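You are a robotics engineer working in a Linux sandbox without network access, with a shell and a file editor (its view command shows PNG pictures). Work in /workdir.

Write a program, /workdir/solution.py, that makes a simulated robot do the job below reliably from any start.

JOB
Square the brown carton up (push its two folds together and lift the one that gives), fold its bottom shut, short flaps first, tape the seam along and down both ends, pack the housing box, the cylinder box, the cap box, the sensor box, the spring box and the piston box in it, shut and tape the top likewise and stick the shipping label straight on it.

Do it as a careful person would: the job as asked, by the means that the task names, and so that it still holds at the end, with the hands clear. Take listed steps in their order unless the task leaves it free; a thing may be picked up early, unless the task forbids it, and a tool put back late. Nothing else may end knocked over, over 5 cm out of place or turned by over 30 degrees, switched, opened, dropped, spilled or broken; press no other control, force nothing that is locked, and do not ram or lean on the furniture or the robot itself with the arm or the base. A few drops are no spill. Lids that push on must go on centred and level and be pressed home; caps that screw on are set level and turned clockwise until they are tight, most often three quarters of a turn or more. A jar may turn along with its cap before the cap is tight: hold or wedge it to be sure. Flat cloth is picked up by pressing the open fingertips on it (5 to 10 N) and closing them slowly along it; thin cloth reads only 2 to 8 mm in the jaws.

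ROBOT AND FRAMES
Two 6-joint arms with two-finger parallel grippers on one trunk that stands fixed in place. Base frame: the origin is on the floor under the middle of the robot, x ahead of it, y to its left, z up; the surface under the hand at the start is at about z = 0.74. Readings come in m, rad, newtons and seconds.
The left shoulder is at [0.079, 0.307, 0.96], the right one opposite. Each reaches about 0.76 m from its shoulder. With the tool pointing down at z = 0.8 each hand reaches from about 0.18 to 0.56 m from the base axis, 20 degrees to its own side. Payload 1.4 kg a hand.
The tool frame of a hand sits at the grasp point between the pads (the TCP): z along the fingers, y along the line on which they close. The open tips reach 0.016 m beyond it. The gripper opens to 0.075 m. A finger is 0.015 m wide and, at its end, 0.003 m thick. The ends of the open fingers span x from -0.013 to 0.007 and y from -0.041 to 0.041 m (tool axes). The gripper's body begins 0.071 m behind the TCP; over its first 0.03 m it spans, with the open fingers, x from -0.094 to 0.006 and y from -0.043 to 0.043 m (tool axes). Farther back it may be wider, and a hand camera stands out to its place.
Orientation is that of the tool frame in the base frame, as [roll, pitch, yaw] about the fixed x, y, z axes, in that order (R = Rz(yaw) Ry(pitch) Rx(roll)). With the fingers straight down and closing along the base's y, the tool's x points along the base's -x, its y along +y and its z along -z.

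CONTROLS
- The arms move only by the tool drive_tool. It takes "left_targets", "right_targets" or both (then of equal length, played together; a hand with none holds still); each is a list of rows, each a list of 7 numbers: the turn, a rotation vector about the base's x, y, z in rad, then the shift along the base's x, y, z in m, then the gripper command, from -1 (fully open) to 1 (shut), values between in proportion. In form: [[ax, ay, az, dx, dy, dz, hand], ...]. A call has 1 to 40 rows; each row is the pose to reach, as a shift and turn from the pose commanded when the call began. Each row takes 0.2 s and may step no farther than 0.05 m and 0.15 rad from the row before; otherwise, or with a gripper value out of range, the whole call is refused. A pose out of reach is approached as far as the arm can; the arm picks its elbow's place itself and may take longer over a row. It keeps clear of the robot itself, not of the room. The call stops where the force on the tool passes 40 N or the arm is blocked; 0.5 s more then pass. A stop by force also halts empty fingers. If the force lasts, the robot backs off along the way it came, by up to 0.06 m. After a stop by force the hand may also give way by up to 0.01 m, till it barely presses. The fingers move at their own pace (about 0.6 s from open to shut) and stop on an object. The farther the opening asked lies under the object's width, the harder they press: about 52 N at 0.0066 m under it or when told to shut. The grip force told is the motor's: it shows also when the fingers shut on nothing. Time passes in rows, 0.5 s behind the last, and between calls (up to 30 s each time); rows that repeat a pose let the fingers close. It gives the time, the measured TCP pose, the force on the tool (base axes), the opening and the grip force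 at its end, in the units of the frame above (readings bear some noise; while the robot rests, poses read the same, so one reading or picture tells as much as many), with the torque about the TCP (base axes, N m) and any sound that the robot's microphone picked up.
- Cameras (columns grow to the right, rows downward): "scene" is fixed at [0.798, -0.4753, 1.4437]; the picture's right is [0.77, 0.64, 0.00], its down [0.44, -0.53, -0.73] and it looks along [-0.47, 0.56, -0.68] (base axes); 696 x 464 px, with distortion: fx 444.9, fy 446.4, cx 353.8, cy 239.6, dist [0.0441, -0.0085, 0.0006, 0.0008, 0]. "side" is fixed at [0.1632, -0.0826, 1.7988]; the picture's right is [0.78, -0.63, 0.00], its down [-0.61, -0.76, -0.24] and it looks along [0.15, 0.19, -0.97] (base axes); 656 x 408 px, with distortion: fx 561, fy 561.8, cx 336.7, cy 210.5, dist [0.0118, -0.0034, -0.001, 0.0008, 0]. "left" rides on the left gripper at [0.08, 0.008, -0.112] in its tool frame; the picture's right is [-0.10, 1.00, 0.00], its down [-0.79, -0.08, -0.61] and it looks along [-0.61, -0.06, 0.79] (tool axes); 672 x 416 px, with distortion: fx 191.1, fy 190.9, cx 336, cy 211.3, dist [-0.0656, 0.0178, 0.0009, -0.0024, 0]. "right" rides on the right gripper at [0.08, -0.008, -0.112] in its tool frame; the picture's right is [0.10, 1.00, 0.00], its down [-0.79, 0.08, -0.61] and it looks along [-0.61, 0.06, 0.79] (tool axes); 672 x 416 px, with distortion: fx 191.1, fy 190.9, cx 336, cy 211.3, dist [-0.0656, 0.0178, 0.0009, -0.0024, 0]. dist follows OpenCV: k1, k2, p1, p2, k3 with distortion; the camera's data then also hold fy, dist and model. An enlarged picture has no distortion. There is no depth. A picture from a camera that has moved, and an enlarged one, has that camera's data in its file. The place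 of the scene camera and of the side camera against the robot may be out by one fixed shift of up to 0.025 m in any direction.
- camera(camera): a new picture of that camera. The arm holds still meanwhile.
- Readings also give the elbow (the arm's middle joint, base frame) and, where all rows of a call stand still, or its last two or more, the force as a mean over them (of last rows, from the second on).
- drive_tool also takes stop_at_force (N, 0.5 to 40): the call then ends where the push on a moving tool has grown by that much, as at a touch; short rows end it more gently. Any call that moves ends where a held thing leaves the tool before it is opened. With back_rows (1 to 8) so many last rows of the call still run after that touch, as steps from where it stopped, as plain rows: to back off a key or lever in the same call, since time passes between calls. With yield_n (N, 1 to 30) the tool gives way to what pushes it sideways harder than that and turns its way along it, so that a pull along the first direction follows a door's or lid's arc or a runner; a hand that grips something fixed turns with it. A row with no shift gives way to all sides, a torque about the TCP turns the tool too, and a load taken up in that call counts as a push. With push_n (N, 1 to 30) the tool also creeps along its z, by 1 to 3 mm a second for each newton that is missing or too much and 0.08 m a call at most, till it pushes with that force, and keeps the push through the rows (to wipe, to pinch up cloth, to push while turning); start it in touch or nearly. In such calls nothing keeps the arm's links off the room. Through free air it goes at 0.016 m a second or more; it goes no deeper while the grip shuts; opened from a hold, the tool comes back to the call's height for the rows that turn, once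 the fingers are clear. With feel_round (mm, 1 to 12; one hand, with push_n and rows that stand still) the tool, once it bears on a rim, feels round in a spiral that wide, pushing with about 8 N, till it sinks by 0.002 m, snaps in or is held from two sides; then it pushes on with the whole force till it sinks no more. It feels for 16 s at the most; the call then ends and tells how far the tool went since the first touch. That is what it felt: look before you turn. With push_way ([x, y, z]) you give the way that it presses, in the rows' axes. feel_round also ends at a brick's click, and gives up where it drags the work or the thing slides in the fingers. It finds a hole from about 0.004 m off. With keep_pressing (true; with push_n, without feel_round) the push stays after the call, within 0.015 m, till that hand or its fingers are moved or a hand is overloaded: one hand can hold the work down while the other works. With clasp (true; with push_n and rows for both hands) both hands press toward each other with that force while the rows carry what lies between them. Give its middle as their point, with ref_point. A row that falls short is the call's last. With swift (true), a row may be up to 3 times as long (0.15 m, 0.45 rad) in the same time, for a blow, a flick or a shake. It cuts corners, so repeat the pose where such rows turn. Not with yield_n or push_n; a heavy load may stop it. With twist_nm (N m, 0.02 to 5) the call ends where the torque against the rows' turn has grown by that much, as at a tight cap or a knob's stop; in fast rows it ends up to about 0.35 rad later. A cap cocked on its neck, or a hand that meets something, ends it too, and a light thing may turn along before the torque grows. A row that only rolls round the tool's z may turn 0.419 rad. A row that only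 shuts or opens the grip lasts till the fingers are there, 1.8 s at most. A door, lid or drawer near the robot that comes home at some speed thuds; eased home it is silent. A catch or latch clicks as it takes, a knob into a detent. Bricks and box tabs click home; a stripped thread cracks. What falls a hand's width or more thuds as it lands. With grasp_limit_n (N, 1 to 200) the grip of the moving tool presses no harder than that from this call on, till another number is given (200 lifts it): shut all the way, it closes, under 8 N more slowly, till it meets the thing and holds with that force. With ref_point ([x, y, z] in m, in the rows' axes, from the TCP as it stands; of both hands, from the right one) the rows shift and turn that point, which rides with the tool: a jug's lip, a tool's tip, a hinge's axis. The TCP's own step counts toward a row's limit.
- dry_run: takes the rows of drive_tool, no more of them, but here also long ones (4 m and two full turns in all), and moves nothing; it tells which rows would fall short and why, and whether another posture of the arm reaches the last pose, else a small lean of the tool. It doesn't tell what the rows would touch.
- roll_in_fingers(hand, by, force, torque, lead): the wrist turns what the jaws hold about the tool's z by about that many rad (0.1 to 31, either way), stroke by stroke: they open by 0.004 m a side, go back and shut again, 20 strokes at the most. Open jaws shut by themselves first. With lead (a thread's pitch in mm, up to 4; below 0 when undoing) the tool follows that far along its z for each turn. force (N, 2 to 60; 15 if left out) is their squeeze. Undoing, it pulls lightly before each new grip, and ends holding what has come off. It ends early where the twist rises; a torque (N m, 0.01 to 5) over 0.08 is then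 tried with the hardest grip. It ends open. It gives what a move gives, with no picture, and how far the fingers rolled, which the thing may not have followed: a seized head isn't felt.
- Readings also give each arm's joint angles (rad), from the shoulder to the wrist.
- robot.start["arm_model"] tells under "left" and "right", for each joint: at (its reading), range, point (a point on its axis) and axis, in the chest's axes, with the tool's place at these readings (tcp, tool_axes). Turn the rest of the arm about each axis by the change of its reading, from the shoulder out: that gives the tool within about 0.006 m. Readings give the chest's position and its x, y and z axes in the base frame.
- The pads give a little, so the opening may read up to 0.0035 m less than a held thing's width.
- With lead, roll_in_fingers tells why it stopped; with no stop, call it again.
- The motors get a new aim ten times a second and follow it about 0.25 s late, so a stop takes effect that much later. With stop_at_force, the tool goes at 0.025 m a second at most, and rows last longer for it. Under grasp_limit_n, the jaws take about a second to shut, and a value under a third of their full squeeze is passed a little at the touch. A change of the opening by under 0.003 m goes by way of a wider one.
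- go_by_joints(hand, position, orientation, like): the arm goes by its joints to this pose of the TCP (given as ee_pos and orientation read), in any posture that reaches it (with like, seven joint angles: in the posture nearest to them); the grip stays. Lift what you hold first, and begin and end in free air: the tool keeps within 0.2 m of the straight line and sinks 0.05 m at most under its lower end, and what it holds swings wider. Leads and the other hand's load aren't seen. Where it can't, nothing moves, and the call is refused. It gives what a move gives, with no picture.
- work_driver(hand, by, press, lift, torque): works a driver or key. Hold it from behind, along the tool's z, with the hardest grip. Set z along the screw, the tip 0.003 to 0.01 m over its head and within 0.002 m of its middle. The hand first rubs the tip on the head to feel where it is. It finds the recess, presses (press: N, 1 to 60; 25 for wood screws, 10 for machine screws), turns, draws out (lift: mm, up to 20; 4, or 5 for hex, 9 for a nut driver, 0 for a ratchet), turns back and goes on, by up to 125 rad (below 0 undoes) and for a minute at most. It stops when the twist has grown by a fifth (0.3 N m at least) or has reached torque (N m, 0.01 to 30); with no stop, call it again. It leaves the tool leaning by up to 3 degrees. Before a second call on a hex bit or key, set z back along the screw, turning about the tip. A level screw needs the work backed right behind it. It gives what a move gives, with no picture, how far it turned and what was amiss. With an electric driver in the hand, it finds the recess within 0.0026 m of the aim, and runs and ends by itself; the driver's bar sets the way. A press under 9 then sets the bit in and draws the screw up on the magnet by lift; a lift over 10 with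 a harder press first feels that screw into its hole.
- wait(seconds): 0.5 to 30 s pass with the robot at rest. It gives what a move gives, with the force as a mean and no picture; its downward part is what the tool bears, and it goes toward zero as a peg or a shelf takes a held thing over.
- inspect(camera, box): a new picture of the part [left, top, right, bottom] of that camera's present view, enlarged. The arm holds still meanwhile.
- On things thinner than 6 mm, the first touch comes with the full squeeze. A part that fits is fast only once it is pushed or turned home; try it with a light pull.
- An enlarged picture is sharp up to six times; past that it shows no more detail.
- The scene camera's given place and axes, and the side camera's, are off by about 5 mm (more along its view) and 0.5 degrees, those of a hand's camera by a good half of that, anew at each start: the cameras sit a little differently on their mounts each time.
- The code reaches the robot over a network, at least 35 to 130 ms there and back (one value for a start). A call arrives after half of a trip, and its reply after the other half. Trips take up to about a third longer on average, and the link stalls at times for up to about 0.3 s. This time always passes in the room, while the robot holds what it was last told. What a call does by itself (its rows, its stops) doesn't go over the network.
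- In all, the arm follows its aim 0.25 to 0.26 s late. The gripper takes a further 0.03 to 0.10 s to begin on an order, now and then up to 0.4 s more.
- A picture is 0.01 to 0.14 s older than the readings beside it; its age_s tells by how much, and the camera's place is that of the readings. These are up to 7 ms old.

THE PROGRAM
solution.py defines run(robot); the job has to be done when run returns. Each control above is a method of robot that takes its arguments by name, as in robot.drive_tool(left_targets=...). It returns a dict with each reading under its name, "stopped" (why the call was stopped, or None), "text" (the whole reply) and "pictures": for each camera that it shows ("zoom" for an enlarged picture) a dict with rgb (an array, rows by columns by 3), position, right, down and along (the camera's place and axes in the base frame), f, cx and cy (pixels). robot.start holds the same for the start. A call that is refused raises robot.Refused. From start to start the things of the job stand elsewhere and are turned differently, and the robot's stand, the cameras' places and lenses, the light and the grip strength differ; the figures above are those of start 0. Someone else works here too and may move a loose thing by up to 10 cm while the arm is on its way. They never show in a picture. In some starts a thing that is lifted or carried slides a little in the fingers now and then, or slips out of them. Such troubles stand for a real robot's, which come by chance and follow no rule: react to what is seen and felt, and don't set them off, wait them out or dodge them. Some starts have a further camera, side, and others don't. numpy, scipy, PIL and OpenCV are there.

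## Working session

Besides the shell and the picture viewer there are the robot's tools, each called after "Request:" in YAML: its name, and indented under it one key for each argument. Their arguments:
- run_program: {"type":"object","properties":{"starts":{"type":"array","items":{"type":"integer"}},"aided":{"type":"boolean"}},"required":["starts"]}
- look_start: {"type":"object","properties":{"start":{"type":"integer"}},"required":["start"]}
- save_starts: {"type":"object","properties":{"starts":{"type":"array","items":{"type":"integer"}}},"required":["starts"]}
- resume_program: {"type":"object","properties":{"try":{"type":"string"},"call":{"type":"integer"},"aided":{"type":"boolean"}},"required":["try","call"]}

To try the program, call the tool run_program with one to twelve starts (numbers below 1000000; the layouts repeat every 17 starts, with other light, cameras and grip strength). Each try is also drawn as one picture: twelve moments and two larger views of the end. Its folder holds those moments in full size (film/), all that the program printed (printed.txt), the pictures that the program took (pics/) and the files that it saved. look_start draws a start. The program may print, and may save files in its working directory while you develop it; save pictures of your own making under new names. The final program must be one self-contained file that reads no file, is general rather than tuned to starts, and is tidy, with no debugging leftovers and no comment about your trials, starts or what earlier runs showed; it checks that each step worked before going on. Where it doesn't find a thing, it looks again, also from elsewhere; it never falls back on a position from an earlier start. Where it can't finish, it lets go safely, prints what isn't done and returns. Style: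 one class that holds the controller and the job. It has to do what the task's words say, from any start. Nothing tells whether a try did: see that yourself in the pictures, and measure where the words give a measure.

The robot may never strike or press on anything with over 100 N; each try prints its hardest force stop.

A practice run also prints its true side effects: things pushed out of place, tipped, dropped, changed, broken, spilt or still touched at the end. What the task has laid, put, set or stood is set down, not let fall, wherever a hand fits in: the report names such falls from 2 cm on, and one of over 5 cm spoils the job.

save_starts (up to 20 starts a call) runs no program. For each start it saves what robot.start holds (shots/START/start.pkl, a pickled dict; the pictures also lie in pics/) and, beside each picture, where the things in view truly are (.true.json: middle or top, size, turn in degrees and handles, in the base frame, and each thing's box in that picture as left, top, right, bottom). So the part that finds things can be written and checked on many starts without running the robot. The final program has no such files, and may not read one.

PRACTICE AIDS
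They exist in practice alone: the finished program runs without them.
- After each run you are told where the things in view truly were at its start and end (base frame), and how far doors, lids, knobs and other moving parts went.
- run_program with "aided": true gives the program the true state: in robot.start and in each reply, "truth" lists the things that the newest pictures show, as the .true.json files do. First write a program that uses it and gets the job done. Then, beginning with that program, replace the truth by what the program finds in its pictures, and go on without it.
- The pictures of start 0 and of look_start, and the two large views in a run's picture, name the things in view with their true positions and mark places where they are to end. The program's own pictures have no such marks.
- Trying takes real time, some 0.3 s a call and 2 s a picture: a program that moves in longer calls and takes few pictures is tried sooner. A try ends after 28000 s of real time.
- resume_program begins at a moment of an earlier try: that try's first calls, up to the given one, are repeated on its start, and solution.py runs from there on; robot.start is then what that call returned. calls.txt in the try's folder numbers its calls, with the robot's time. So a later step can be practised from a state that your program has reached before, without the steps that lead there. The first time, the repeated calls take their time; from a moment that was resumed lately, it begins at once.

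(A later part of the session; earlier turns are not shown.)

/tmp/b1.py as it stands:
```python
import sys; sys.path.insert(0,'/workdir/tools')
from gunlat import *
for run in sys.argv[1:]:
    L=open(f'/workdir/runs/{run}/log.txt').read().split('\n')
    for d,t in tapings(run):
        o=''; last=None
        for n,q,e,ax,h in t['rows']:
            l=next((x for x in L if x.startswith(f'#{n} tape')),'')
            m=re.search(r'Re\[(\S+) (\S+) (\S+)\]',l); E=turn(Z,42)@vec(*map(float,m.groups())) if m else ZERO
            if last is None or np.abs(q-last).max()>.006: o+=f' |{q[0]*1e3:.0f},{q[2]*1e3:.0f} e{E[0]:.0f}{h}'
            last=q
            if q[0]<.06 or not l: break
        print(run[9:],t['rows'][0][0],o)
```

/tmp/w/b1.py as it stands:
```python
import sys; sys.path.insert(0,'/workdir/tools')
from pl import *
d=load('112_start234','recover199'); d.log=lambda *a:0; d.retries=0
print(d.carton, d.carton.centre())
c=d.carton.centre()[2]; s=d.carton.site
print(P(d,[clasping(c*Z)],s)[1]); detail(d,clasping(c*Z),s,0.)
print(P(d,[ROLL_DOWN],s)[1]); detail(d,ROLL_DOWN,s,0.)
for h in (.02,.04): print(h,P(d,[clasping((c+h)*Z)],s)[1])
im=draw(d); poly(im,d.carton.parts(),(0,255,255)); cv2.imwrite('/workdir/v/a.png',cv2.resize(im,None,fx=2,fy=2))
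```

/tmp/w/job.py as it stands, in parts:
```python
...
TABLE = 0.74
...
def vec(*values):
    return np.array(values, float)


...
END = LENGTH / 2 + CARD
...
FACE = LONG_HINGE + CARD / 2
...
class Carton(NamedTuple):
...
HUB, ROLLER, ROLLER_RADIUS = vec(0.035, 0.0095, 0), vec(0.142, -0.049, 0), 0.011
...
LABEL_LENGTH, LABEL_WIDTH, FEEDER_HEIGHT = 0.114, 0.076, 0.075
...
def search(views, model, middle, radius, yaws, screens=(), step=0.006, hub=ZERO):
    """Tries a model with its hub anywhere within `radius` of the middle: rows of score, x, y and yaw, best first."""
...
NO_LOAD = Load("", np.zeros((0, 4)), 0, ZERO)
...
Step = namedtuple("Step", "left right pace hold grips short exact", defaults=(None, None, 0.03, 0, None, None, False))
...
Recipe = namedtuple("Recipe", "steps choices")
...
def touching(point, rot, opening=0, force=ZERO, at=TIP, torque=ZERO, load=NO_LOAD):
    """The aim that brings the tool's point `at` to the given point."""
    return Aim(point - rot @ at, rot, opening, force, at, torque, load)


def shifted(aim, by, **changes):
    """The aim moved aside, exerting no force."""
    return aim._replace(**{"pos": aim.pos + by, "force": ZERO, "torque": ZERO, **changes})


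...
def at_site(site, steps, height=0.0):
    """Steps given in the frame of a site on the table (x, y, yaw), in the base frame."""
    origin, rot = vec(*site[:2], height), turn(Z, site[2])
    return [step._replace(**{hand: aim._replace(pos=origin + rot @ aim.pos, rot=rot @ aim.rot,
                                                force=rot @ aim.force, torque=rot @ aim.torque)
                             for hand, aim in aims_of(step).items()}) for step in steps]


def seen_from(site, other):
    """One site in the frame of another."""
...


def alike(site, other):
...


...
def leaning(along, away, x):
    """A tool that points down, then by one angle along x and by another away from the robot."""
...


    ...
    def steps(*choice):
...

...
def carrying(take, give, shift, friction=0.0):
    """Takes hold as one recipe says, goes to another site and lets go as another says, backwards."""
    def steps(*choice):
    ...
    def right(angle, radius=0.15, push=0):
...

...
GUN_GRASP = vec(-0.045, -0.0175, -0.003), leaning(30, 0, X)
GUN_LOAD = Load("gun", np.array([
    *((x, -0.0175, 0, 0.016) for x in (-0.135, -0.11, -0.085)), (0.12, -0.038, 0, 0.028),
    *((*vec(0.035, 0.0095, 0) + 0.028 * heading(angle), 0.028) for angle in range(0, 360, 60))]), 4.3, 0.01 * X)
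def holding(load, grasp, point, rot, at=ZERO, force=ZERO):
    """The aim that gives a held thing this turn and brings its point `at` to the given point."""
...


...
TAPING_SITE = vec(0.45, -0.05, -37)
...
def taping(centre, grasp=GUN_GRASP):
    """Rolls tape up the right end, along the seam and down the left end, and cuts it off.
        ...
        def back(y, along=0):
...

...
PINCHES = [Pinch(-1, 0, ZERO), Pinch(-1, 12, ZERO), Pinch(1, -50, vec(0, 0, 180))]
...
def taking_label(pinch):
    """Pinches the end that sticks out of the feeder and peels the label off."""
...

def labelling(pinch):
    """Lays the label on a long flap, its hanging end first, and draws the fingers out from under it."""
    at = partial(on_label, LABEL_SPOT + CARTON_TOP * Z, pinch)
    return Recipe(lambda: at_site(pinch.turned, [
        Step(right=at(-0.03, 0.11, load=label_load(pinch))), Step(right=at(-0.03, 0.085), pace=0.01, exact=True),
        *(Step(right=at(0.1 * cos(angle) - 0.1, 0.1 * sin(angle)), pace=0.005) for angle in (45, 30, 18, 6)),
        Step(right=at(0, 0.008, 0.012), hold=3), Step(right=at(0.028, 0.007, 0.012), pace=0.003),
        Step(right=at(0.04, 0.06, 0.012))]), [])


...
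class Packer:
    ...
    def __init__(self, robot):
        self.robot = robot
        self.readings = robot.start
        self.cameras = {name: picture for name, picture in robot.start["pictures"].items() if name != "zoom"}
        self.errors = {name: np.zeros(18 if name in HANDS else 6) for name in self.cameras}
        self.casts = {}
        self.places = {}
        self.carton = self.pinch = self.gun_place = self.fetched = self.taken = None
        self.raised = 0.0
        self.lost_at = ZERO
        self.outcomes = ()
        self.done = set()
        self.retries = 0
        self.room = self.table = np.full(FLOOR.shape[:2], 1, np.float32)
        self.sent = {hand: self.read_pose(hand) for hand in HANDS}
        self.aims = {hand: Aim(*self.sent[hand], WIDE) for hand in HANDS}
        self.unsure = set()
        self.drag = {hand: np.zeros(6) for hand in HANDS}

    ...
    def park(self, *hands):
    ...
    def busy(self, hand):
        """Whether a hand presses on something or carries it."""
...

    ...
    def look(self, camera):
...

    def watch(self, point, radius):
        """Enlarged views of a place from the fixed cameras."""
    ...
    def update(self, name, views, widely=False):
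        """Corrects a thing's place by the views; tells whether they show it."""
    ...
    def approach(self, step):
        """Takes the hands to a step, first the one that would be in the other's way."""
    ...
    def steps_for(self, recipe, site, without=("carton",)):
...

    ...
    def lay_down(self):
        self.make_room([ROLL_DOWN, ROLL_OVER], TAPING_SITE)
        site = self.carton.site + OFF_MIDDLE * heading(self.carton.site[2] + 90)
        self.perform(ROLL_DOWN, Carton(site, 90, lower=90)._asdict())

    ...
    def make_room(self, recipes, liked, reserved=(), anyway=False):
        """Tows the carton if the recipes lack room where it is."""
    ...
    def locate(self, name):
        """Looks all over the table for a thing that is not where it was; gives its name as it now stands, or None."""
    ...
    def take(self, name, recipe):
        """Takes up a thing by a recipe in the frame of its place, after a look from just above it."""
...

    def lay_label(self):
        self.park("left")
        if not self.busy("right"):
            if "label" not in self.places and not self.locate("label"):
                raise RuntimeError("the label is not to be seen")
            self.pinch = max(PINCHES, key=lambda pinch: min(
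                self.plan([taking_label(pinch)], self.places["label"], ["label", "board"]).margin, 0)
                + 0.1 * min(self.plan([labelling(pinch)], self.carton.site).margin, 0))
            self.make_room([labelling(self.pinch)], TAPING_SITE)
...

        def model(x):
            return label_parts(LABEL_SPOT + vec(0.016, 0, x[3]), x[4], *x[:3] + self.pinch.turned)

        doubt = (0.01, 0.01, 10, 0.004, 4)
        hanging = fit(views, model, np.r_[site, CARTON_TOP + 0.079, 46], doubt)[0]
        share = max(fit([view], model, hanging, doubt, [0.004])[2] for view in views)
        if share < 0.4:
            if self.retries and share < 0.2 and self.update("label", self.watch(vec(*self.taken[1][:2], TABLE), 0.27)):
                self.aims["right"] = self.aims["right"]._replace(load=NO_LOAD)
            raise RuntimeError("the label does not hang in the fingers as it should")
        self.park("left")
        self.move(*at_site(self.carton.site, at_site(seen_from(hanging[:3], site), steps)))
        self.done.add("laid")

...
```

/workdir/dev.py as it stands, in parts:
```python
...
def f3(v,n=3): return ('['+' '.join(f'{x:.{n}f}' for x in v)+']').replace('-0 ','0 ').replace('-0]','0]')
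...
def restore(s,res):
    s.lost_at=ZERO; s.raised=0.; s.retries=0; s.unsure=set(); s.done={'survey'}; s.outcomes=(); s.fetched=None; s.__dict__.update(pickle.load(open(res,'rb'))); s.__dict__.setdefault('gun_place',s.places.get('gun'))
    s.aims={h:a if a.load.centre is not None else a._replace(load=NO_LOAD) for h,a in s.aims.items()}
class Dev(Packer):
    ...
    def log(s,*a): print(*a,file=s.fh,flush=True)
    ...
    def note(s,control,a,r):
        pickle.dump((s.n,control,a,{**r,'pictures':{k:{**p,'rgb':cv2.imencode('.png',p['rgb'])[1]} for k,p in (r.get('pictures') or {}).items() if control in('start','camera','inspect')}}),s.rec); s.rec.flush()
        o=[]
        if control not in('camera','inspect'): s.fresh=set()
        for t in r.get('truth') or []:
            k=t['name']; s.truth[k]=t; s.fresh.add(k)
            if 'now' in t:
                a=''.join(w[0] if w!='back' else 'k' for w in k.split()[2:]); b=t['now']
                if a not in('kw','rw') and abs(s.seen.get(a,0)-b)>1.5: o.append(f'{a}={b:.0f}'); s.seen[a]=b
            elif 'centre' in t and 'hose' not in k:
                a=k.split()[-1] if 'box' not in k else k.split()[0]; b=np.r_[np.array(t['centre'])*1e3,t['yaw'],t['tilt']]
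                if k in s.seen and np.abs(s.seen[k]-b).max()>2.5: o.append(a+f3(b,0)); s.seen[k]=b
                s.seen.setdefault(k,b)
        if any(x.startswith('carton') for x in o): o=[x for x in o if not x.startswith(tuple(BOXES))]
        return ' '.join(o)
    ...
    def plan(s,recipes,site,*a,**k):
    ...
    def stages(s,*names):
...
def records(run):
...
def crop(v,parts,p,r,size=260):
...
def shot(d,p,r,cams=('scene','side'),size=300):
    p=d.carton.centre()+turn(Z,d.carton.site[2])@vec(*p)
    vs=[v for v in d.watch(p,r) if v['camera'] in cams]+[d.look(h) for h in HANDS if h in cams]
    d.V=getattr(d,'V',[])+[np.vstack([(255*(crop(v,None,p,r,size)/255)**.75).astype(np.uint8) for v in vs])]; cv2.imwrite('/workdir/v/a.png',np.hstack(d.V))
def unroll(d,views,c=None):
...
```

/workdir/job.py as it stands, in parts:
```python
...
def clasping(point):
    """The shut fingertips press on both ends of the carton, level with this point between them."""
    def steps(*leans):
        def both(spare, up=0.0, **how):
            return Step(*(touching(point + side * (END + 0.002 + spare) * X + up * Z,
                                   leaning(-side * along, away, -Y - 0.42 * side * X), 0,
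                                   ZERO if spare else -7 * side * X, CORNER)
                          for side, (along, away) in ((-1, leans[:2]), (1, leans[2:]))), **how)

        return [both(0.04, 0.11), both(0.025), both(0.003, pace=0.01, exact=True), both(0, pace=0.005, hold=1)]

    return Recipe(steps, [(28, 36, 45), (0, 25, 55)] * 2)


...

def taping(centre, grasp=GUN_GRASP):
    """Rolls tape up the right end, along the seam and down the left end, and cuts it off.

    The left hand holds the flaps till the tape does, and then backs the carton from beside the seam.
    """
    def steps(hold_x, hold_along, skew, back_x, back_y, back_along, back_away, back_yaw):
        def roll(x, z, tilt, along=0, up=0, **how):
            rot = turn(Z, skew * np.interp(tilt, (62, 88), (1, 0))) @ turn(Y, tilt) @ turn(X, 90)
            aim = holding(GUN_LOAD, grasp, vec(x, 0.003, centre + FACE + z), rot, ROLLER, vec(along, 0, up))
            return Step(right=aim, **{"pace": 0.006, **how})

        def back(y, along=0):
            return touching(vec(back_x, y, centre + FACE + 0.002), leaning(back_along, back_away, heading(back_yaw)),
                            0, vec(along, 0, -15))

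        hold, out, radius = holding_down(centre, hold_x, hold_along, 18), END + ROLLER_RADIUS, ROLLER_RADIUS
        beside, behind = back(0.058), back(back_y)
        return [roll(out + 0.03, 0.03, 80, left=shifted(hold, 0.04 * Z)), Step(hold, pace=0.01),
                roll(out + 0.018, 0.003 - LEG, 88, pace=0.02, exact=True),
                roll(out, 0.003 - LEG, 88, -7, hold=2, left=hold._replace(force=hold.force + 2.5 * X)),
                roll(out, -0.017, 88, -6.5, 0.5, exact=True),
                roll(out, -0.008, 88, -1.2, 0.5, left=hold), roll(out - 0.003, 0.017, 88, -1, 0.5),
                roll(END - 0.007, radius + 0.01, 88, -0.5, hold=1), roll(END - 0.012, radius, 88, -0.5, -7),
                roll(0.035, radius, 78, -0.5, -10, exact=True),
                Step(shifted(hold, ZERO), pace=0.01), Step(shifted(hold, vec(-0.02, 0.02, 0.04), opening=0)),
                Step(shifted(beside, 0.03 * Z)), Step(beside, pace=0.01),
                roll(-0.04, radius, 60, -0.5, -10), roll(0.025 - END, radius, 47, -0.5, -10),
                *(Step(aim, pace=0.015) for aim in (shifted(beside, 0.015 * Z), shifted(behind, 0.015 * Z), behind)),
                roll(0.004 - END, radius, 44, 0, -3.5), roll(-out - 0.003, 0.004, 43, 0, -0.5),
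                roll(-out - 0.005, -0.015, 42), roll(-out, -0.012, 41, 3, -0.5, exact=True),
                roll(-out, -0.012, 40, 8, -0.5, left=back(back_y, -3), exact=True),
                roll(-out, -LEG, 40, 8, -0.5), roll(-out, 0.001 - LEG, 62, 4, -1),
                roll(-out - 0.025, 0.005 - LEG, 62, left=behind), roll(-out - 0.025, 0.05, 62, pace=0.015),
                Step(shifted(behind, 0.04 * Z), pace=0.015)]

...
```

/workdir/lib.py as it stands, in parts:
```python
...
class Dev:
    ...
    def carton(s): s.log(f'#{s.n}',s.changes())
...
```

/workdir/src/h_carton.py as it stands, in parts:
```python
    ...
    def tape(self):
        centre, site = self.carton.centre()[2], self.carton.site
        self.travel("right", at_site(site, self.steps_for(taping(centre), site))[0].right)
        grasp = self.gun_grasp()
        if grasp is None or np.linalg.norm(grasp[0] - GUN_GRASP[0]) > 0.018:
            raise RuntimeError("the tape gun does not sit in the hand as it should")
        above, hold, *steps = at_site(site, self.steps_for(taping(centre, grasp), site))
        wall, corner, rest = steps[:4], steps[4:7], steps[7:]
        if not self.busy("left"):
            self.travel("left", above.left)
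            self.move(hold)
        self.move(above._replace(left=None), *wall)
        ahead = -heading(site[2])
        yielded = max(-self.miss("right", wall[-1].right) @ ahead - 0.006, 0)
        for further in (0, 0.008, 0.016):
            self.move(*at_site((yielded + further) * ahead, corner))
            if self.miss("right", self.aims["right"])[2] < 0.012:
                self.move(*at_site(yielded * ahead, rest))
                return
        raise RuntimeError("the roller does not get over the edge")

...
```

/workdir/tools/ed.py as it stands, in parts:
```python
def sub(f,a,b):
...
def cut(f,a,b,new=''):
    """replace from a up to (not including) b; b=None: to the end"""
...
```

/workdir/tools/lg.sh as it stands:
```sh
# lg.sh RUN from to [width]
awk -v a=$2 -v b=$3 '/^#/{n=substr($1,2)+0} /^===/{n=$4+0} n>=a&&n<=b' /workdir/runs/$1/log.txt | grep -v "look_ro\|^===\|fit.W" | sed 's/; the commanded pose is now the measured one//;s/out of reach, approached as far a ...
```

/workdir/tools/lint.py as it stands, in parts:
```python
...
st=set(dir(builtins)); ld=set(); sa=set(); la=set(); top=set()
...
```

```bash
cd /workdir; cat > /tmp/w/e1.py <<'E'
import sys; sys.path.insert(0,'/workdir/tools')
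from ed import *
sub('e_moves','''            aim = holding(GUN_LOAD, grasp, vec(x, 0.003, centre + FACE + z), rot, ROLLER, vec(along, 0, up))
''','''            y = np.interp(x, (-END, -0.04, 0.04, END), (aside - 0.002, 0.004, 0.004, 0.006))
            aim = holding(GUN_LOAD, grasp, vec(x, y, centre + FACE + z), rot, ROLLER, vec(along, 0, up))
''')
sub('e_moves','def taping(centre, grasp=GUN_GRASP):','def taping(centre, grasp=GUN_GRASP, aside=0.0):')
sub('e_moves','''along the seam and down the left end, and cuts it off.''','''along the seam and, so far `aside`, down the left end, and cuts it off.''')
sub('e_moves','left=back(back_y, -3), exact=True)','left=back(back_y, -3), hold=2)')
sub('h_carton','''        above, hold, *steps = at_site(site, self.steps_for(taping(centre, grasp), site))
''','''        aside = 0.008 * (self.retries > 1) * (-1) ** (self.retries + 1)
        above, hold, *steps = at_site(site, self.steps_for(taping(centre, grasp, aside), site))
''')
sub('e_moves','''    def steps(*leans):
        def both(spare, up=0.0, **how):''','''    def steps(above, *leans):
        def both(spare, up=0.0, **how):''')
sub('e_moves','both(0.04, 0.11), both(0.025)','both(0.04, above), both(0.025)')
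sub('e_moves','[(28, 36, 45), (0, 25, 55)] * 2)','[(0.02, 0.11, 0.113)] + [(28, 36, 45), (0, 25, 55)] * 2)')
E
python3 /tmp/w/e1.py; sed -i '$d' /tmp/w/b1.py; cd /tmp/w; python3 b1.py; cd /workdir; sh tools/lg.sh 112_start234 180 215 200 | head -40
```

```text
Carton(site=array([ 4.19497324e-01, -4.79864237e-03, -3.07175599e+01]), corner=np.float64(87.83459503815322), upper=array([79.05864272, 82.08171422, 80.37264247, 82.74334473]), lower=0, lying=False) [ 0.41949732 -0.00479864  0.8605    ]
-3 c4.0 0.0rj (0.42,-0.00,-31) 20 45 27 28 55 0s
0 l j:-0
0 r j:-3
-25 c23.8 0.0lj (0.42,-0.00,-31) 20 45 24 28 55 1s
0 l j:-25
1 l j:-20 beam-tc:-3
2 l j:-14
3 l j:-14
4 r j:-10
5 r room:-1
6 r j:-11
7 l j:-1
7 r j:-24
0.02 -8 c4.9 0.0rj (0.42,-0.00,-31) 20 45 33 28 55 0s
0.04 -12 c6.6 0.0rj (0.42,-0.00,-31) 20 45 40 28 55 0s
#182 set_dow RF[0 1 5] op21.7 gun[398 -361 769 -93 0]
#183 set_dow R 
   fit4 0.76 [420 -5 -31] c88 [83 83 88 84] err[1 0 0 0]
   fit4 0.68 [419 -5 -31] c89 [90 60 90 73] err[1 0 0 0]
   tape [44 49 56 63 66 53 63 61 23 nan nan] min23
   plan rolling rolling m-40  3s
   plan rolling rolling claspin m12 [429 -58 -71] 7s
   plan carryin m-25  3s
FAIL lay_down RuntimeError('there is no room to work') lay_down:2044 make_room:2064 tow:2059 perform:1967
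#191 let_go LF[-5 -4 -4] R 
   fit4 0.69 [419 -5 -31] c88 [79 82 80 83] err[1 0 0 0]
   plan rolling rolling m-41  2s
   plan rolling rolling claspin m13 [432 -46 -73] 5s
   plan carryin m-26  1s
FAIL lay_down RuntimeError('there is no room to work') lay_down:2044 make_room:2064 tow:2059 perform:1967
#200 let_go LF[-6 -5 -4] R 
   fit4 0.59 [420 -5 -31] c88 [79 81 79 81] err[2 0 0 0]
   plan rolling rolling m-40  1s
   plan rolling rolling claspin m12 [458 -16 -78] 5s
   plan carryin m-26  2s
FAIL lay_down RuntimeError('there is no room to work') lay_down:2044 make_room:2064 tow:2059 perform:1967
#209 let_go L R 
   fit4 0.58 [420 -5 -31] c88 [80 84 77 82] err[1 0 0 0]
```

```bash
cd /workdir; sed -i 's/\[(0.02, 0.11, 0.113)\]/[(0.04, 0.11, 0.112)]/' src/e_moves.py; cat tools/drys.py; cat tools/dry.py 2>/dev/null | head -60; grep -n "lay_label\|=== seal-top" runs/112_start210/log.txt | head; awk '/=== seal-top/{f=1} f' runs/112_start210/log.txt | cut -c1-200 | head -30; grep -h "label\[" runs/11[02]_start*/log.txt runs/104_start*/log.txt | grep " take" | cut -c1-150 | head -50
```

```text
"""whole dry runs on synthetic layouts: drys.py from to"""
import sys; sys.path.insert(0,'/workdir/tools')
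from synth import *
from fake import dry
def one(seed):
    t=time.process_time(); d=synth(seed,dry(BEST[list(D)[seed%16]],'survey')); L=[]
    d.log=lambda *a:L.append(' '.join(map(str,a)).strip()); d.miss=lambda *a:np.zeros(3); d.maxfail=3; d.stop=None
    d.look_round=lambda *a:[]; d.find=lambda *a:(None,0)
    import io,contextlib
    with contextlib.redirect_stdout(io.StringIO()):
        try: d.gun_place=d.handy_place(d.places['gun']); d.work()
        except Exception as e: L.append('FAIL crash '+repr(e)+traceback.format_exc()[-300:])
    open(f'/tmp/w/dry{seed}.txt','w').write('\n'.join(L))
    W=[re.sub(r'(stowing )+','stow ',l[5:]).rsplit(' ',1)[0].strip() for l in L if l.startswith('plan') and int(re.search(r' m(-?\d+)',l).group(1))<-9 and ('[' in l or len(l.split())==4 and 'taking' not in l and 'labell' not in l)]
    return f"{seed} L{d.L} {time.process_time()-t:.0f}s "+'; '.join(dict.fromkeys(W+[l[:90] for l in L if l.startswith(('FAIL','STOP'))]))
if __name__=='__main__':
    S=range(int(sys.argv[1]),int(sys.argv[2])) if len(sys.argv)==3 else [int(a) for a in sys.argv[1].split(',')]
    for o in Pool(2).imap_unordered(one,S): print(o,flush=True)
264:=== seal-top call 389 t=1308 real=1552 cpu=191
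274:FAIL lay_label RuntimeError('the label does not hang in the fingers as it should') lay_label:2299
281:FAIL lay_label RuntimeError('the label does not hang in the fingers as it should') lay_label:2299
288:FAIL lay_label RuntimeError('the label does not hang in the fingers as it should') lay_label:2299
295:FAIL lay_label RuntimeError('the label does not hang in the fingers as it should') lay_label:2299
302:FAIL lay_label RuntimeError('the label does not hang in the fingers as it should') lay_label:2299
=== seal-top call 389 t=1308 real=1552 cpu=191
   plan labelli m4  0s
   plan labelli m4  0s
#395 take R 
#396 take R 
#397 take R 
#398 take R 
#399 take R label[598 -459 815 -83 1]
   plan labelli m4  0s
   fit2 0.86 [435 -70 -40] c92 [87 85 93 88] err[0 -3 0 0]
FAIL lay_label RuntimeError('the label does not hang in the fingers as it should') lay_label:2299
=== fail405 call 405 t=1359 real=1584 cpu=192
#406 let_go L R 
   fit2 0.83 [435 -70 -40] c93 [86 85 94 87]
=== recover411 call 411 t=1384 real=1599 cpu=192
   plan labelli m4  0s
   fit2 0.83 [435 -70 -40] c93 [86 84 93 88] err[0 -4 0 0]
FAIL lay_label RuntimeError('the label does not hang in the fingers as it should') lay_label:2299
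=== fail418 call 418 t=1406 real=1614 cpu=193
#419 let_go L R 
   fit2 0.89 [435 -69 -40] c93 [86 87 95 89]
=== recover425 call 425 t=1433 real=1630 cpu=194
   plan labelli m5  0s
   fit2 0.79 [434 -69 -40] c93 [86 87 98 88] err[-1 -3 0 0]
FAIL lay_label RuntimeError('the label does not hang in the fingers as it should') lay_label:2299
=== fail434 call 434 t=1462 real=1649 cpu=195
#435 let_go L RF[-3 -6 -2] 
   fit2 0.77 [435 -69 -40] c93 [76 86 98 85] err[0 -3 0 0]
=== recover441 call 441 t=1492 real=1667 cpu=196
   plan labelli m5  0s
#448 take R label[431 -290 893 -111 47]
#408 take R label[405 -258 894 -110 47]
#460 take RF[1 -1 -6] label[430 -286 896 -109 46]
#484 take R label[518 -297 895 -93 47]
#442 take R label[583 -410 893 -91 46]
#464 take R op0.4 label[538 -445 894 -121 46]
#468 take R label[406 -259 893 -110 47]
#457 take RF[1 -2 -4] label[395 -269 893 -120 47]
#455 take R label[542 -384 893 -75 47]
#442 take R label[543 -400 897 -106 46]
#399 take R label[598 -459 815 -83 1]
#431 take R label[518 -380 896 -103 46]
#425 take R op0.3 label[484 -448 894 -59 47]
#528 take R label[537 -421 894 -89 47]
#586 take R label[506 -300 894 -75 47]
#382 take R label[552 -310 893 -72 47]
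#464 take R label[451 -451 894 -106 47]
#459 take R label[396 -270 893 -121 47]
#437 take R label[541 -383 895 -75 47]
#443 take R label[598 -516 890 -71 47]
#431 take RF[0 -2 -5] label[517 -298 893 -93 47]
#381 take R label[505 -299 896 -74 46]
#508 take R label[584 -409 892 -91 47]
#452 take R op0.3 label[538 -444 894 -122 47]
#511 take R label[455 -453 893 -106 47]
```

```bash
cd /workdir; grep -l "feeder\[" runs/*/log.txt | head; grep -h "feeder\[" runs/*/log.txt | cut -c1-160 | head; cat > /tmp/w/c1.py <<'E'
import sys; sys.path.insert(0,'/workdir')
from dev import *
ims=[]
for n,c,a,r in records('/workdir/runs/112_start210'):
    if n==0: print([ (t['name'],np.round(t.get('centre',t.get('top')),3).tolist(),t.get('yaw'),t.get('size')) for t in r['truth'] if 'label' in t['name'] or 'feed' in t['name']])
    if 390<=n<=411 and r['pictures']:
        for k,p in r['pictures'].items(): print(n,c,a,k); ims.append((n,p['rgb']))
    if n>411: break
pickle.dump(ims,open('ims.pkl','wb'))
o=[]
for n,im in ims[:12]:
    im=cv2.resize(im[...,::-1],(448,277)); cv2.putText(im,str(n),(5,20),0,.7,(0,0,255),2); o.append(im)
o+=[o[0]*0]*(12-len(o))
cv2.imwrite('/workdir/v/a.png',np.vstack([np.hstack(o[i:i+3]) for i in range(0,9,3)]))
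E
cd /tmp/w; python3 c1.py; sed -n '/^# -* seeing/,$p' /workdir/src/c_vision.py | head -230
```

```text
runs/101_start121/log.txt
runs/110_start217/log.txt
#134 let_go L R carton[330 -267 742 -110 0] label[138 -536 815 -150 0] feeder[151 -559 777 -150 0]
#113 feeder[581 -281 777 -72 0]
[('shipping label', [0.562, -0.453, 0.815], -98.0, [0.076, 0.114, 0.0])]
393 inspect {'camera': 'scene', 'box': [248, 283, 489, 464]} zoom
394 camera {'camera': 'right'} right
403 inspect {'camera': 'scene', 'box': [246, 131, 453, 339]} zoom
404 camera {'camera': 'left'} left
405 camera {'camera': 'right'} right
410 inspect {'camera': 'scene', 'box': [246, 132, 454, 339]} zoom
411 camera {'camera': 'left'} left
# ---------------------------------------------------------------- seeing

# Hue, its tolerance and the least and greatest saturation, in the plane of log(R/G) and log(B/G).
HUES = {"card": (-56, 16, 0.17, 9), "tape": (-58, 13, 0.52, 9), "red": (-3, 22, 0.33, 9),
        "green": (-143, 28, 0.33, 9), "blue": (116, 28, 0.28, 9), "yellow": (-84, 13, 0.38, 9),
        "table": (-162, 35, 0.11, 0.4)}
TABLE_TONE = vec(-0.21, -0.07, 0)

Edges = namedtuple("Edges", "part local pixel normal inner scale")


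def ramp(value, edge, width):
    return np.clip(0.5 + (value - edge) / width, 0, 1)


def likeness(view, colour):
    """For each pixel, how much it looks like the named colour, from 0 to 1."""
    if colour not in view["maps"]:
        red, blue, light = cv2.split(view["tone"])
        saturation = np.hypot(red, blue)
        if colour == "white":
            like = ramp(-saturation, -0.16, 0.08) * ramp(light, -0.7, 0.2)
        elif colour == "paper":
            like = ramp(-saturation, -0.13, 0.1) * ramp(light, 0.25, 0.25)
        elif colour == "black":
            like = ramp(-saturation, -0.26, 0.1) * ramp(-light, 0.65, 0.3)
        else:
            hue, spread, least, most = HUES[colour]
            off = np.abs(wrap(np.degrees(np.arctan2(blue, red)) - hue))
            like = ramp(-off, -spread, 10) * ramp(saturation, least, 0.12) * ramp(-saturation, -most, 0.12)
        view["maps"][colour] = like.astype(np.float32)
    return view["maps"][colour]


def project(view, points, pose=None):
    """Pixels of points in the base frame; those far outside the field get negative ones."""
    pos, rot = pose or view["pose"]
    local = (np.atleast_2d(points) - pos) @ rot
    depth = np.maximum(local[..., 2], 1e-6)
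    x, y = np.clip(local[..., 0] / depth, -9, 9), np.clip(local[..., 1] / depth, -9, 9)
    k1, k2, p1, p2, k3 = view["dist"]
    r = x * x + y * y
    gain = 1 + r * (k1 + r * (k2 + r * k3))
    bent = np.stack([x * gain + 2 * p1 * x * y + p2 * (r + 2 * x * x),
                     y * gain + p1 * (r + 2 * y * y) + 2 * p2 * x * y], -1)
    return np.where(r[..., None] < 6, bent * view["focal"] + view["middle"], -999)


def rays(view, pixels):
    """Unit directions of pixels in the base frame."""
    (fx, fy), (cx, cy) = view["focal"], view["middle"]
    flat = cv2.undistortPointsIter(np.asarray(pixels, float).reshape(-1, 1, 2),
                                   np.array([[fx, 0, cx], [0, fy, cy], [0, 0, 1]]), view["dist"],
                                   None, None, (3, 20, 1e-7))[:, 0]
    ways = np.column_stack([flat, np.ones(len(flat))]) @ view["pose"][1].T
    return ways / np.linalg.norm(ways, axis=1)[:, None]


def sample(image, pixels):
    """The image's values at an array of pixels; zero outside it."""
    flat = pixels.reshape(-1, 2).astype(np.float32)
    grid = np.resize(flat, (len(flat) // 1024 + 1, 1024, 2))
    values = cv2.remap(image, grid[..., 0], grid[..., 1], cv2.INTER_LINEAR)
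    return values.reshape(-1, *image.shape[2:])[:len(flat)].reshape(pixels.shape[:-1] + image.shape[2:])


def first_hits(origin, ways, parts):
    """Distance to, index of and face normal of the first part that each ray meets."""
    nearest, which, normal = np.full(len(ways), np.inf), np.full(len(ways), -1), np.zeros((len(ways), 3))
    for index, part in enumerate(parts):
        normals = part.shape.normals @ part.rot.T
        slope = ways @ normals.T + 1e-12
        reach = (part.shape.offsets - normals @ (origin - part.pos)) / slope
        entries = np.where(slope < 0, reach, -np.inf)
        enter = entries.max(1)
        hit = (enter < np.where(slope > 0, reach, np.inf).min(1)) & (enter > 0) & (enter < nearest)
        nearest[hit], which[hit], normal[hit] = enter[hit], index, normals[entries.argmax(1)[hit]]
    return nearest, which, normal


def outline(view, parts, screens=(), spacing=0.008):
    """Points on the edges of the parts that should show in the view; `screens` only hide them."""
    eye = view["pose"][0]
    owner, local, along, outward = [], [], [], []
    for index, part in enumerate(parts):
        shape = part.shape
        facing = shape.normals @ (part.rot.T @ (eye - part.pos)) > shape.offsets
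        for edge in np.flatnonzero(facing[shape.faces[:, 0]] != facing[shape.faces[:, 1]]):
            run = shape.ends[edge] - shape.starts[edge]
            count = int(np.linalg.norm(run) / spacing + 0.5)
            if count and part.colour:
                local.append(shape.starts[edge] + np.outer((np.arange(count) + 0.5) / count, run))
                owner += [index] * count
                along += [part.rot @ unit(run)] * count
                outward += [part.rot @ shape.normals[shape.faces[edge]].sum(0)] * count
    owner, local = np.array(owner, int), np.vstack(local + [np.zeros((0, 3))])
    along, outward = np.reshape(along, (-1, 3)), np.reshape(outward, (-1, 3))
    points = on_parts(parts, owner, local)
    distance = np.linalg.norm(points - eye, axis=1)
    ways = (points - eye) / distance[:, None]
    aside = np.cross(ways, along)
    aside *= (np.sign((aside * outward).sum(1)) / (np.linalg.norm(aside, axis=1) + 1e-9))[:, None]
    solids = list(parts) + list(screens)
    nudge = aside / distance[:, None]
    before, _, own_face = first_hits(eye, ways - 0.004 * nudge, solids)
    beyond, behind, next_face = first_hits(eye, ways + 0.004 * nudge, solids)
    colours = np.array([part.colour for part in solids] + [""])
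    inner = colours[behind] == colours[owner]
    pixel = project(view, points)
    tangent = project(view, points + 0.001 * along) - pixel
    normal = tangent[:, ::-1] * (1, -1) / (np.linalg.norm(tangent, axis=1)[:, None] + 1e-9)
    scale = (normal * (project(view, points + 0.001 * aside) - pixel)).sum(1) / 0.001
    normal *= np.sign(scale)[:, None]
    keep = (np.minimum(before, beyond) > distance - 0.015) & (np.abs(scale) > 50)
    keep &= first_hits(eye, ways, solids)[0] > distance - 0.002
    keep &= ~inner | ((own_face * next_face).sum(1) < 0.7)
    if view["free"] is not None:
        keep &= sample(view["free"], pixel) > 0.9
    return Edges(*(field[keep] for field in (owner, local, pixel, normal, inner, np.abs(scale))))


def on_parts(parts, owner, local):
    """Points given in their parts' frames, in the base frame."""
    rots, origins = np.array([part.rot for part in parts]), np.array([part.pos for part in parts])
    return np.einsum("nij,nj->ni", rots[owner], local) + origins[owner]


def match(view, parts, edges, reach):
    """Seeks each edge point across its edge, as far as `reach`: the pixels found and their quality."""
    if not len(edges.part):
        return edges.pixel, np.zeros(0)
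    span = np.clip(reach * edges.scale, 3, 60)
    steps = np.arange(-int(span.max()) - 5, int(span.max()) + 6)
    tangent = edges.normal[:, ::-1] * (1, -1)
    lines = (edges.pixel[:, None, None] + steps[:, None, None] * edges.normal[:, None, None]
             + vec(-1.5, 0, 1.5)[:, None] * tangent[:, None, None])
    like = np.zeros(lines.shape[:2])
    colours = np.array([part.colour for part in parts])[edges.part]
    for colour in set(colours):
        like[colours == colour] = sample(likeness(view, colour), lines[colours == colour]).mean(2)
    shade = sample(view["rgb"], lines).mean(2)
    slope = np.linalg.norm(np.gradient(shade, axis=1), axis=2)
    inside = np.maximum(np.roll(like, 1, 1), (np.roll(like, 2, 1) + np.roll(like, 3, 1)) / 2)
    outside = (np.roll(like, -2, 1) + np.roll(like, -3, 1) + np.roll(like, -4, 1)) / 3
    fits = np.where(edges.inner[:, None], 0.6 * inside * outside, np.clip(inside - outside, 0, 1))
    quality = fits * slope / (slope + np.where(edges.inner, 6, 2)[:, None])
    quality *= (slope >= np.roll(slope, 1, 1)) & (slope >= np.roll(slope, -1, 1)) & (np.abs(steps) <= span[:, None])
    free = sample(view["free"], lines[:, :, 1])
    quality *= (np.roll(free, 4, 1) > 0.9) & (np.roll(free, -4, 1) > 0.9)
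    best = (quality * np.exp(-(steps / span[:, None]) ** 2)).argmax(1)
    rows = np.arange(len(best))
    low, top, high = (slope[rows, (best + k) % len(steps)] for k in (-1, 0, 1))
    offset = steps[best] + np.clip(0.5 * (high - low) / (2 * top - low - high + 1e-6), -0.5, 0.5)
    return edges.pixel + offset[:, None] * edges.normal, quality[rows, best]


def sightings(view, parts, reach, screens=(), spacing=0.008):
    """The edge points that were found, at the pixels where they were, and how many were sought."""
    edges = outline(view, parts, screens, spacing)
    pixel, quality = match(view, parts, edges, reach)
    return Edges(*(field[quality > 0.25] for field in edges._replace(pixel=pixel))), np.sum(~edges.inner)


def misses(view, parts, edges, pose=None):
    """How far, in metres at the thing, the model's edges lie from where they were seen."""
    pixel = project(view, on_parts(parts, edges.part, edges.local), pose)
    return np.clip(((pixel - edges.pixel) * edges.normal).sum(1) / edges.scale, -0.1, 0.1)


def fit(views, model, guess, spread, reaches=(0.02, 0.012, 0.007, 0.004), screens=(), pose_of=None):
    """Fits the numbers of a model, and by `pose_of` those of the camera, to the edges in the views.

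    `spread` gives the guess's standard deviations, or its covariance. Returns the numbers, their
    covariance and the share of the outline that was found where the model puts it.
    """
    guess, spread = np.array(guess, float), np.array(spread, float)
    covariance = np.diag(spread ** 2) if spread.ndim == 1 else spread
    whiten = np.linalg.inv(np.linalg.cholesky(covariance))
    steps = 0.01 * np.sqrt(np.diag(covariance))

    def gaps(x):
        parts = model(x)
        return np.concatenate([misses(view, parts, edges, pose_of and pose_of(x))
                               for view, (edges, _) in zip(views, seen)])

    def residuals(x):
        return np.r_[gaps(x) / noise, whiten @ (x - guess)]

    x = guess
    for reach in reaches:
        for view in views if pose_of else ():
            view["pose"] = pose_of(x)
        seen = [sightings(view, model(x), reach, screens) for view in views]
        inner = np.concatenate([edges.inner for edges, _ in seen])
        blur = np.concatenate([1 / edges.scale for edges, _ in seen])
        noise = np.hypot(reach / 3, blur) * np.where(inner, 2, 1)
        x = least_squares(residuals, x, steps, 1, np.r_[np.full(len(noise), 0.7), np.full(len(x), np.inf)])
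    now = residuals(x)
    good = np.abs(gaps(x)) < np.hypot(0.002, blur)
    slopes = np.column_stack([residuals(x + step) - now for step in np.diag(steps)]) / steps
    slopes = slopes[np.r_[good, np.ones(len(x), bool)]]
    return x, np.linalg.inv(slopes.T @ slopes), np.sum(good & ~inner) / (sum(n for _, n in seen) + 4)


def cover(view, parts, others, middle):
    """The area that looks like card, less all other, that the parts cover in a view where no other card shows."""
    grid = np.stack(np.meshgrid(*(np.arange(2, size, 4) for size in view["free"].shape[::-1])), -1).reshape(-1, 2)
    (eye, rot), ways = view["pose"], rays(view, grid)
    covered = np.isin(first_hits(eye, ways, [*parts, *others])[1], range(len(parts)))
    covered &= first_hits(eye, ways, [part for part in others if part.colour == "card"])[1] < 0
    area = (4 * np.linalg.norm(middle - eye) / view["focal"][0]) ** 2 * (ways @ rot[:, 2]) ** 3
    return (area * (2 * sample(likeness(view, "card"), grid) - 1))[covered & (sample(view["free"], grid) > 0.9)].sum()


def inner_edges(view, parts, screens):
    """How many more points of the edges between faces of one colour show in a view than chance would bring."""
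    edges = outline(view, parts, screens)
    pixel, quality = match(view, parts, edges, 0.004)
    found = (quality > 0.25) & (np.linalg.norm(pixel - edges.pixel, axis=1) < np.hypot(0.002 * edges.scale, 1))
    return (found - 0.4)[edges.inner].sum()


def search(views, model, middle, radius, yaws, screens=(), step=0.006, hub=ZERO):
    """Tries a model with its hub anywhere within `radius` of the middle: rows of score, x, y and yaw, best first."""
    shifts = np.mgrid[-radius:radius + 1e-6:step, -radius:radius + 1e-6:step, 0:1].reshape(3, -1).T
    found = []
    for yaw in yaws:
        origin = middle - turn(Z, yaw)[:2] @ hub
        parts, score = model(*origin, yaw), np.zeros(len(shifts))
        for view in views:
```

View /workdir/v/a.png

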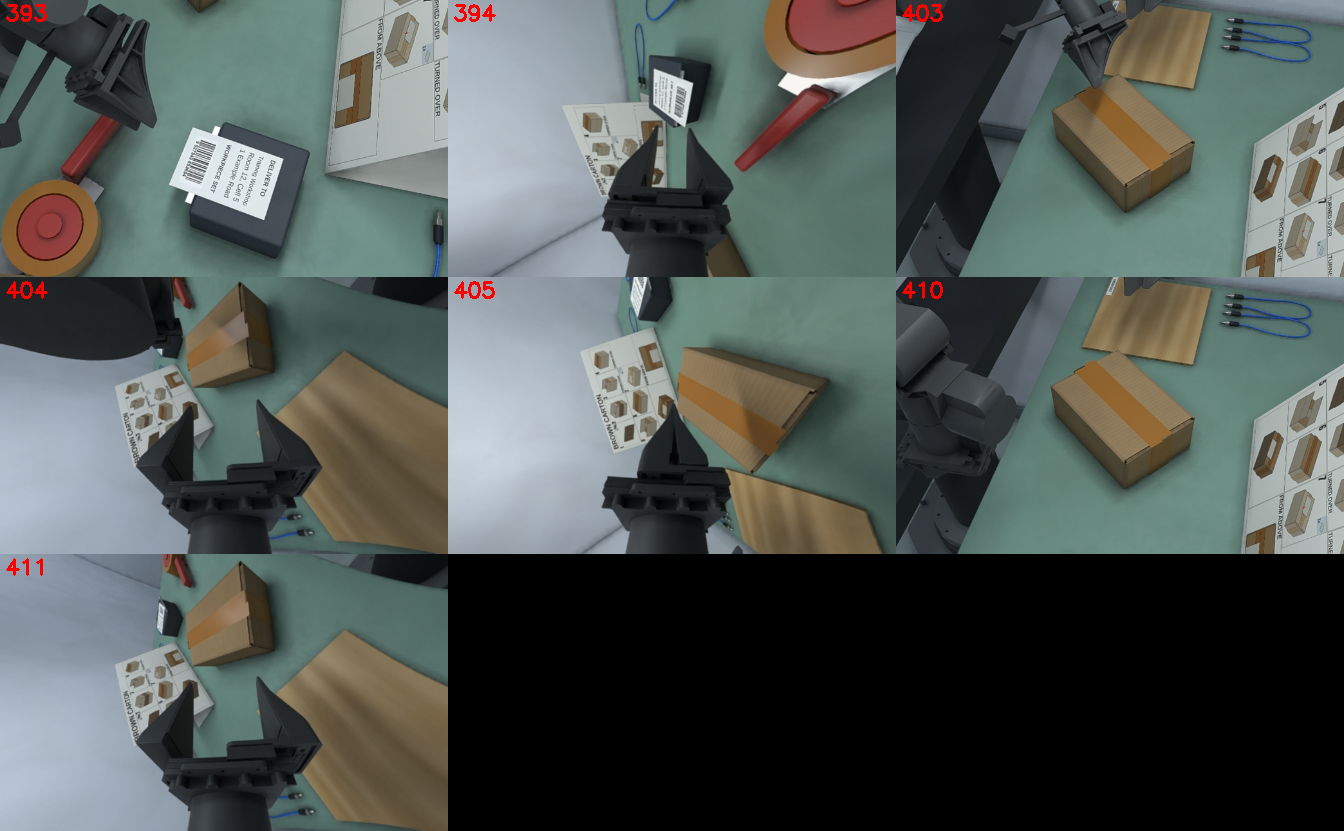

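```bash
cd /workdir; cat > /tmp/w/e2.py <<'E'
import sys; sys.path.insert(0,'/workdir/tools')
from ed import *
sub('e_moves','''def labelling(pinch):''','''def pressing_label():
    """The right hand's open fingertips press on the label on the feeder, so that it slides along with them."""
    def steps(along, away):
        return [Step(right=touching(vec(0.005, 0, TABLE + FEEDER_HEIGHT + up), leaning(along, away, -X), 0.045,
                                    -force * Z), pace=0.006, hold=1) for up, force in ((0.06, 0), (0.012, 0), (0, 4))]

    return Recipe(steps, [(-10, 15, 45), (-4, 0, 4)])


def labelling(pinch):''')
cut('h_carton','    def lay_label(self):','        site = self.carton.site\n        above, *steps','''    def draw_label_out(self):
        """Slides a label that was left behind on the feeder to where its end sticks out again."""
        self.approach(at_site(self.feeder, taking_label(self.pinch).steps())[0])
        self.update("label", self.watch(vec(*self.feeder[:2], TABLE), 0.27) + [self.look("right")], True)
        if not alike(self.places["label"], self.feeder):
            shift = seen_from(self.places["label"], self.feeder)
            self.take("label", carrying(pressing_label(), pressing_label(), shift, 1.5))
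            self.places["label"] = self.feeder

    def take_label(self):
        if "label" not in self.places and not self.locate("label"):
            raise RuntimeError("the label is not to be seen")
        if self.feeder is not None:
            self.draw_label_out()
        self.pinch = max(PINCHES, key=lambda pinch: min(
            self.plan([taking_label(pinch)], self.places["label"], ["label", "board"]).margin, 0)
            + 0.1 * min(self.plan([labelling(pinch)], self.carton.site).margin, 0))
        self.make_room([labelling(self.pinch)], TAPING_SITE)
        self.places["label"] = self.take("label", taking_label(self.pinch))
        if self.feeder is None:
            self.feeder = self.places["label"]

    def lay_label(self):
        self.park("left")
        if not self.busy("right"):
            self.take_label()
''')
sub('h_carton','''            if self.retries and share < 0.2 and self.update("label", self.watch(vec(*self.taken[1][:2], TABLE), 0.27)):
''','''            left_behind = self.update("label", self.watch(vec(*self.feeder[:2], TABLE), 0.27) + views[-1:], True)
            if left_behind or self.retries and share < 0.2:
''')
sub('f_core','self.gun_place = self.fetched = self.taken = None','self.gun_place = self.fetched = self.taken = self.feeder = None')
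sub('dev.py','s.fetched=None;','s.fetched=s.feeder=None;')
E
python3 /tmp/w/e2.py; python3 tools/lint.py x; cp solution.py /tmp/solution_112clean.py
cat > solution.py <<'E'
import sys; sys.path.insert(0,'/workdir')
from dev import *
def run(robot):
    d=Dev(robot); m=int(re.search(r'start(\d+)',os.getcwd()+' '+os.path.realpath('.')).group(1))
    sys.stdout=open(os.devnull,'w')
    d.make_room=lambda *a,**k:None; V=[]
    def pic():
        p=vec(*home[:2],TABLE+FEEDER_HEIGHT); vs=d.watch(p,.14)
        if vs: V.append(crop(vs[0],None,p,.12,300)); cv2.imwrite('seq.png',np.hstack(V))
    def spoil():
        if m==210:
            d.take('label',carrying(pressing_label(),pressing_label(),vec(.03,0,15),1.5)); d.places['label']=d.feeder=home; d.pinch=PINCHES[0]
        else:
            d.pinch=PINCHES[0]; st=taking_label(d.pinch).steps()
            fwd=at_site((.04,0,12),[st[4],st[4]._replace(right=st[4].right._replace(opening=.02),hold=3)])
            if m==208:
                top=st[5]._replace(right=st[5].right._replace(load=NO_LOAD)); fwd=at_site((.03,0,8),[top,top._replace(right=top.right._replace(opening=.03),hold=5)])
            d.places['label']=d.feeder=d.take('label',Recipe(lambda:st[:5]+fwd+[Step(right=shifted(fwd[-1].right,vec(-.06,0,.01)),pace=.004),st[0]],[]))
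        pic()
    def draw(): d.draw_label_out(); pic()
    def again(): d.take_label(); pic()
    d.stages('survey'); home=d.places['label']; d.log('home',f3(home)); pic(); d.stages(spoil,draw,again)
E
```

```text
undefined: set() {'site', 'lower', 'upper', 'lying', 'corner'} 2417 lines
unused: ['__init__']
long: []
```

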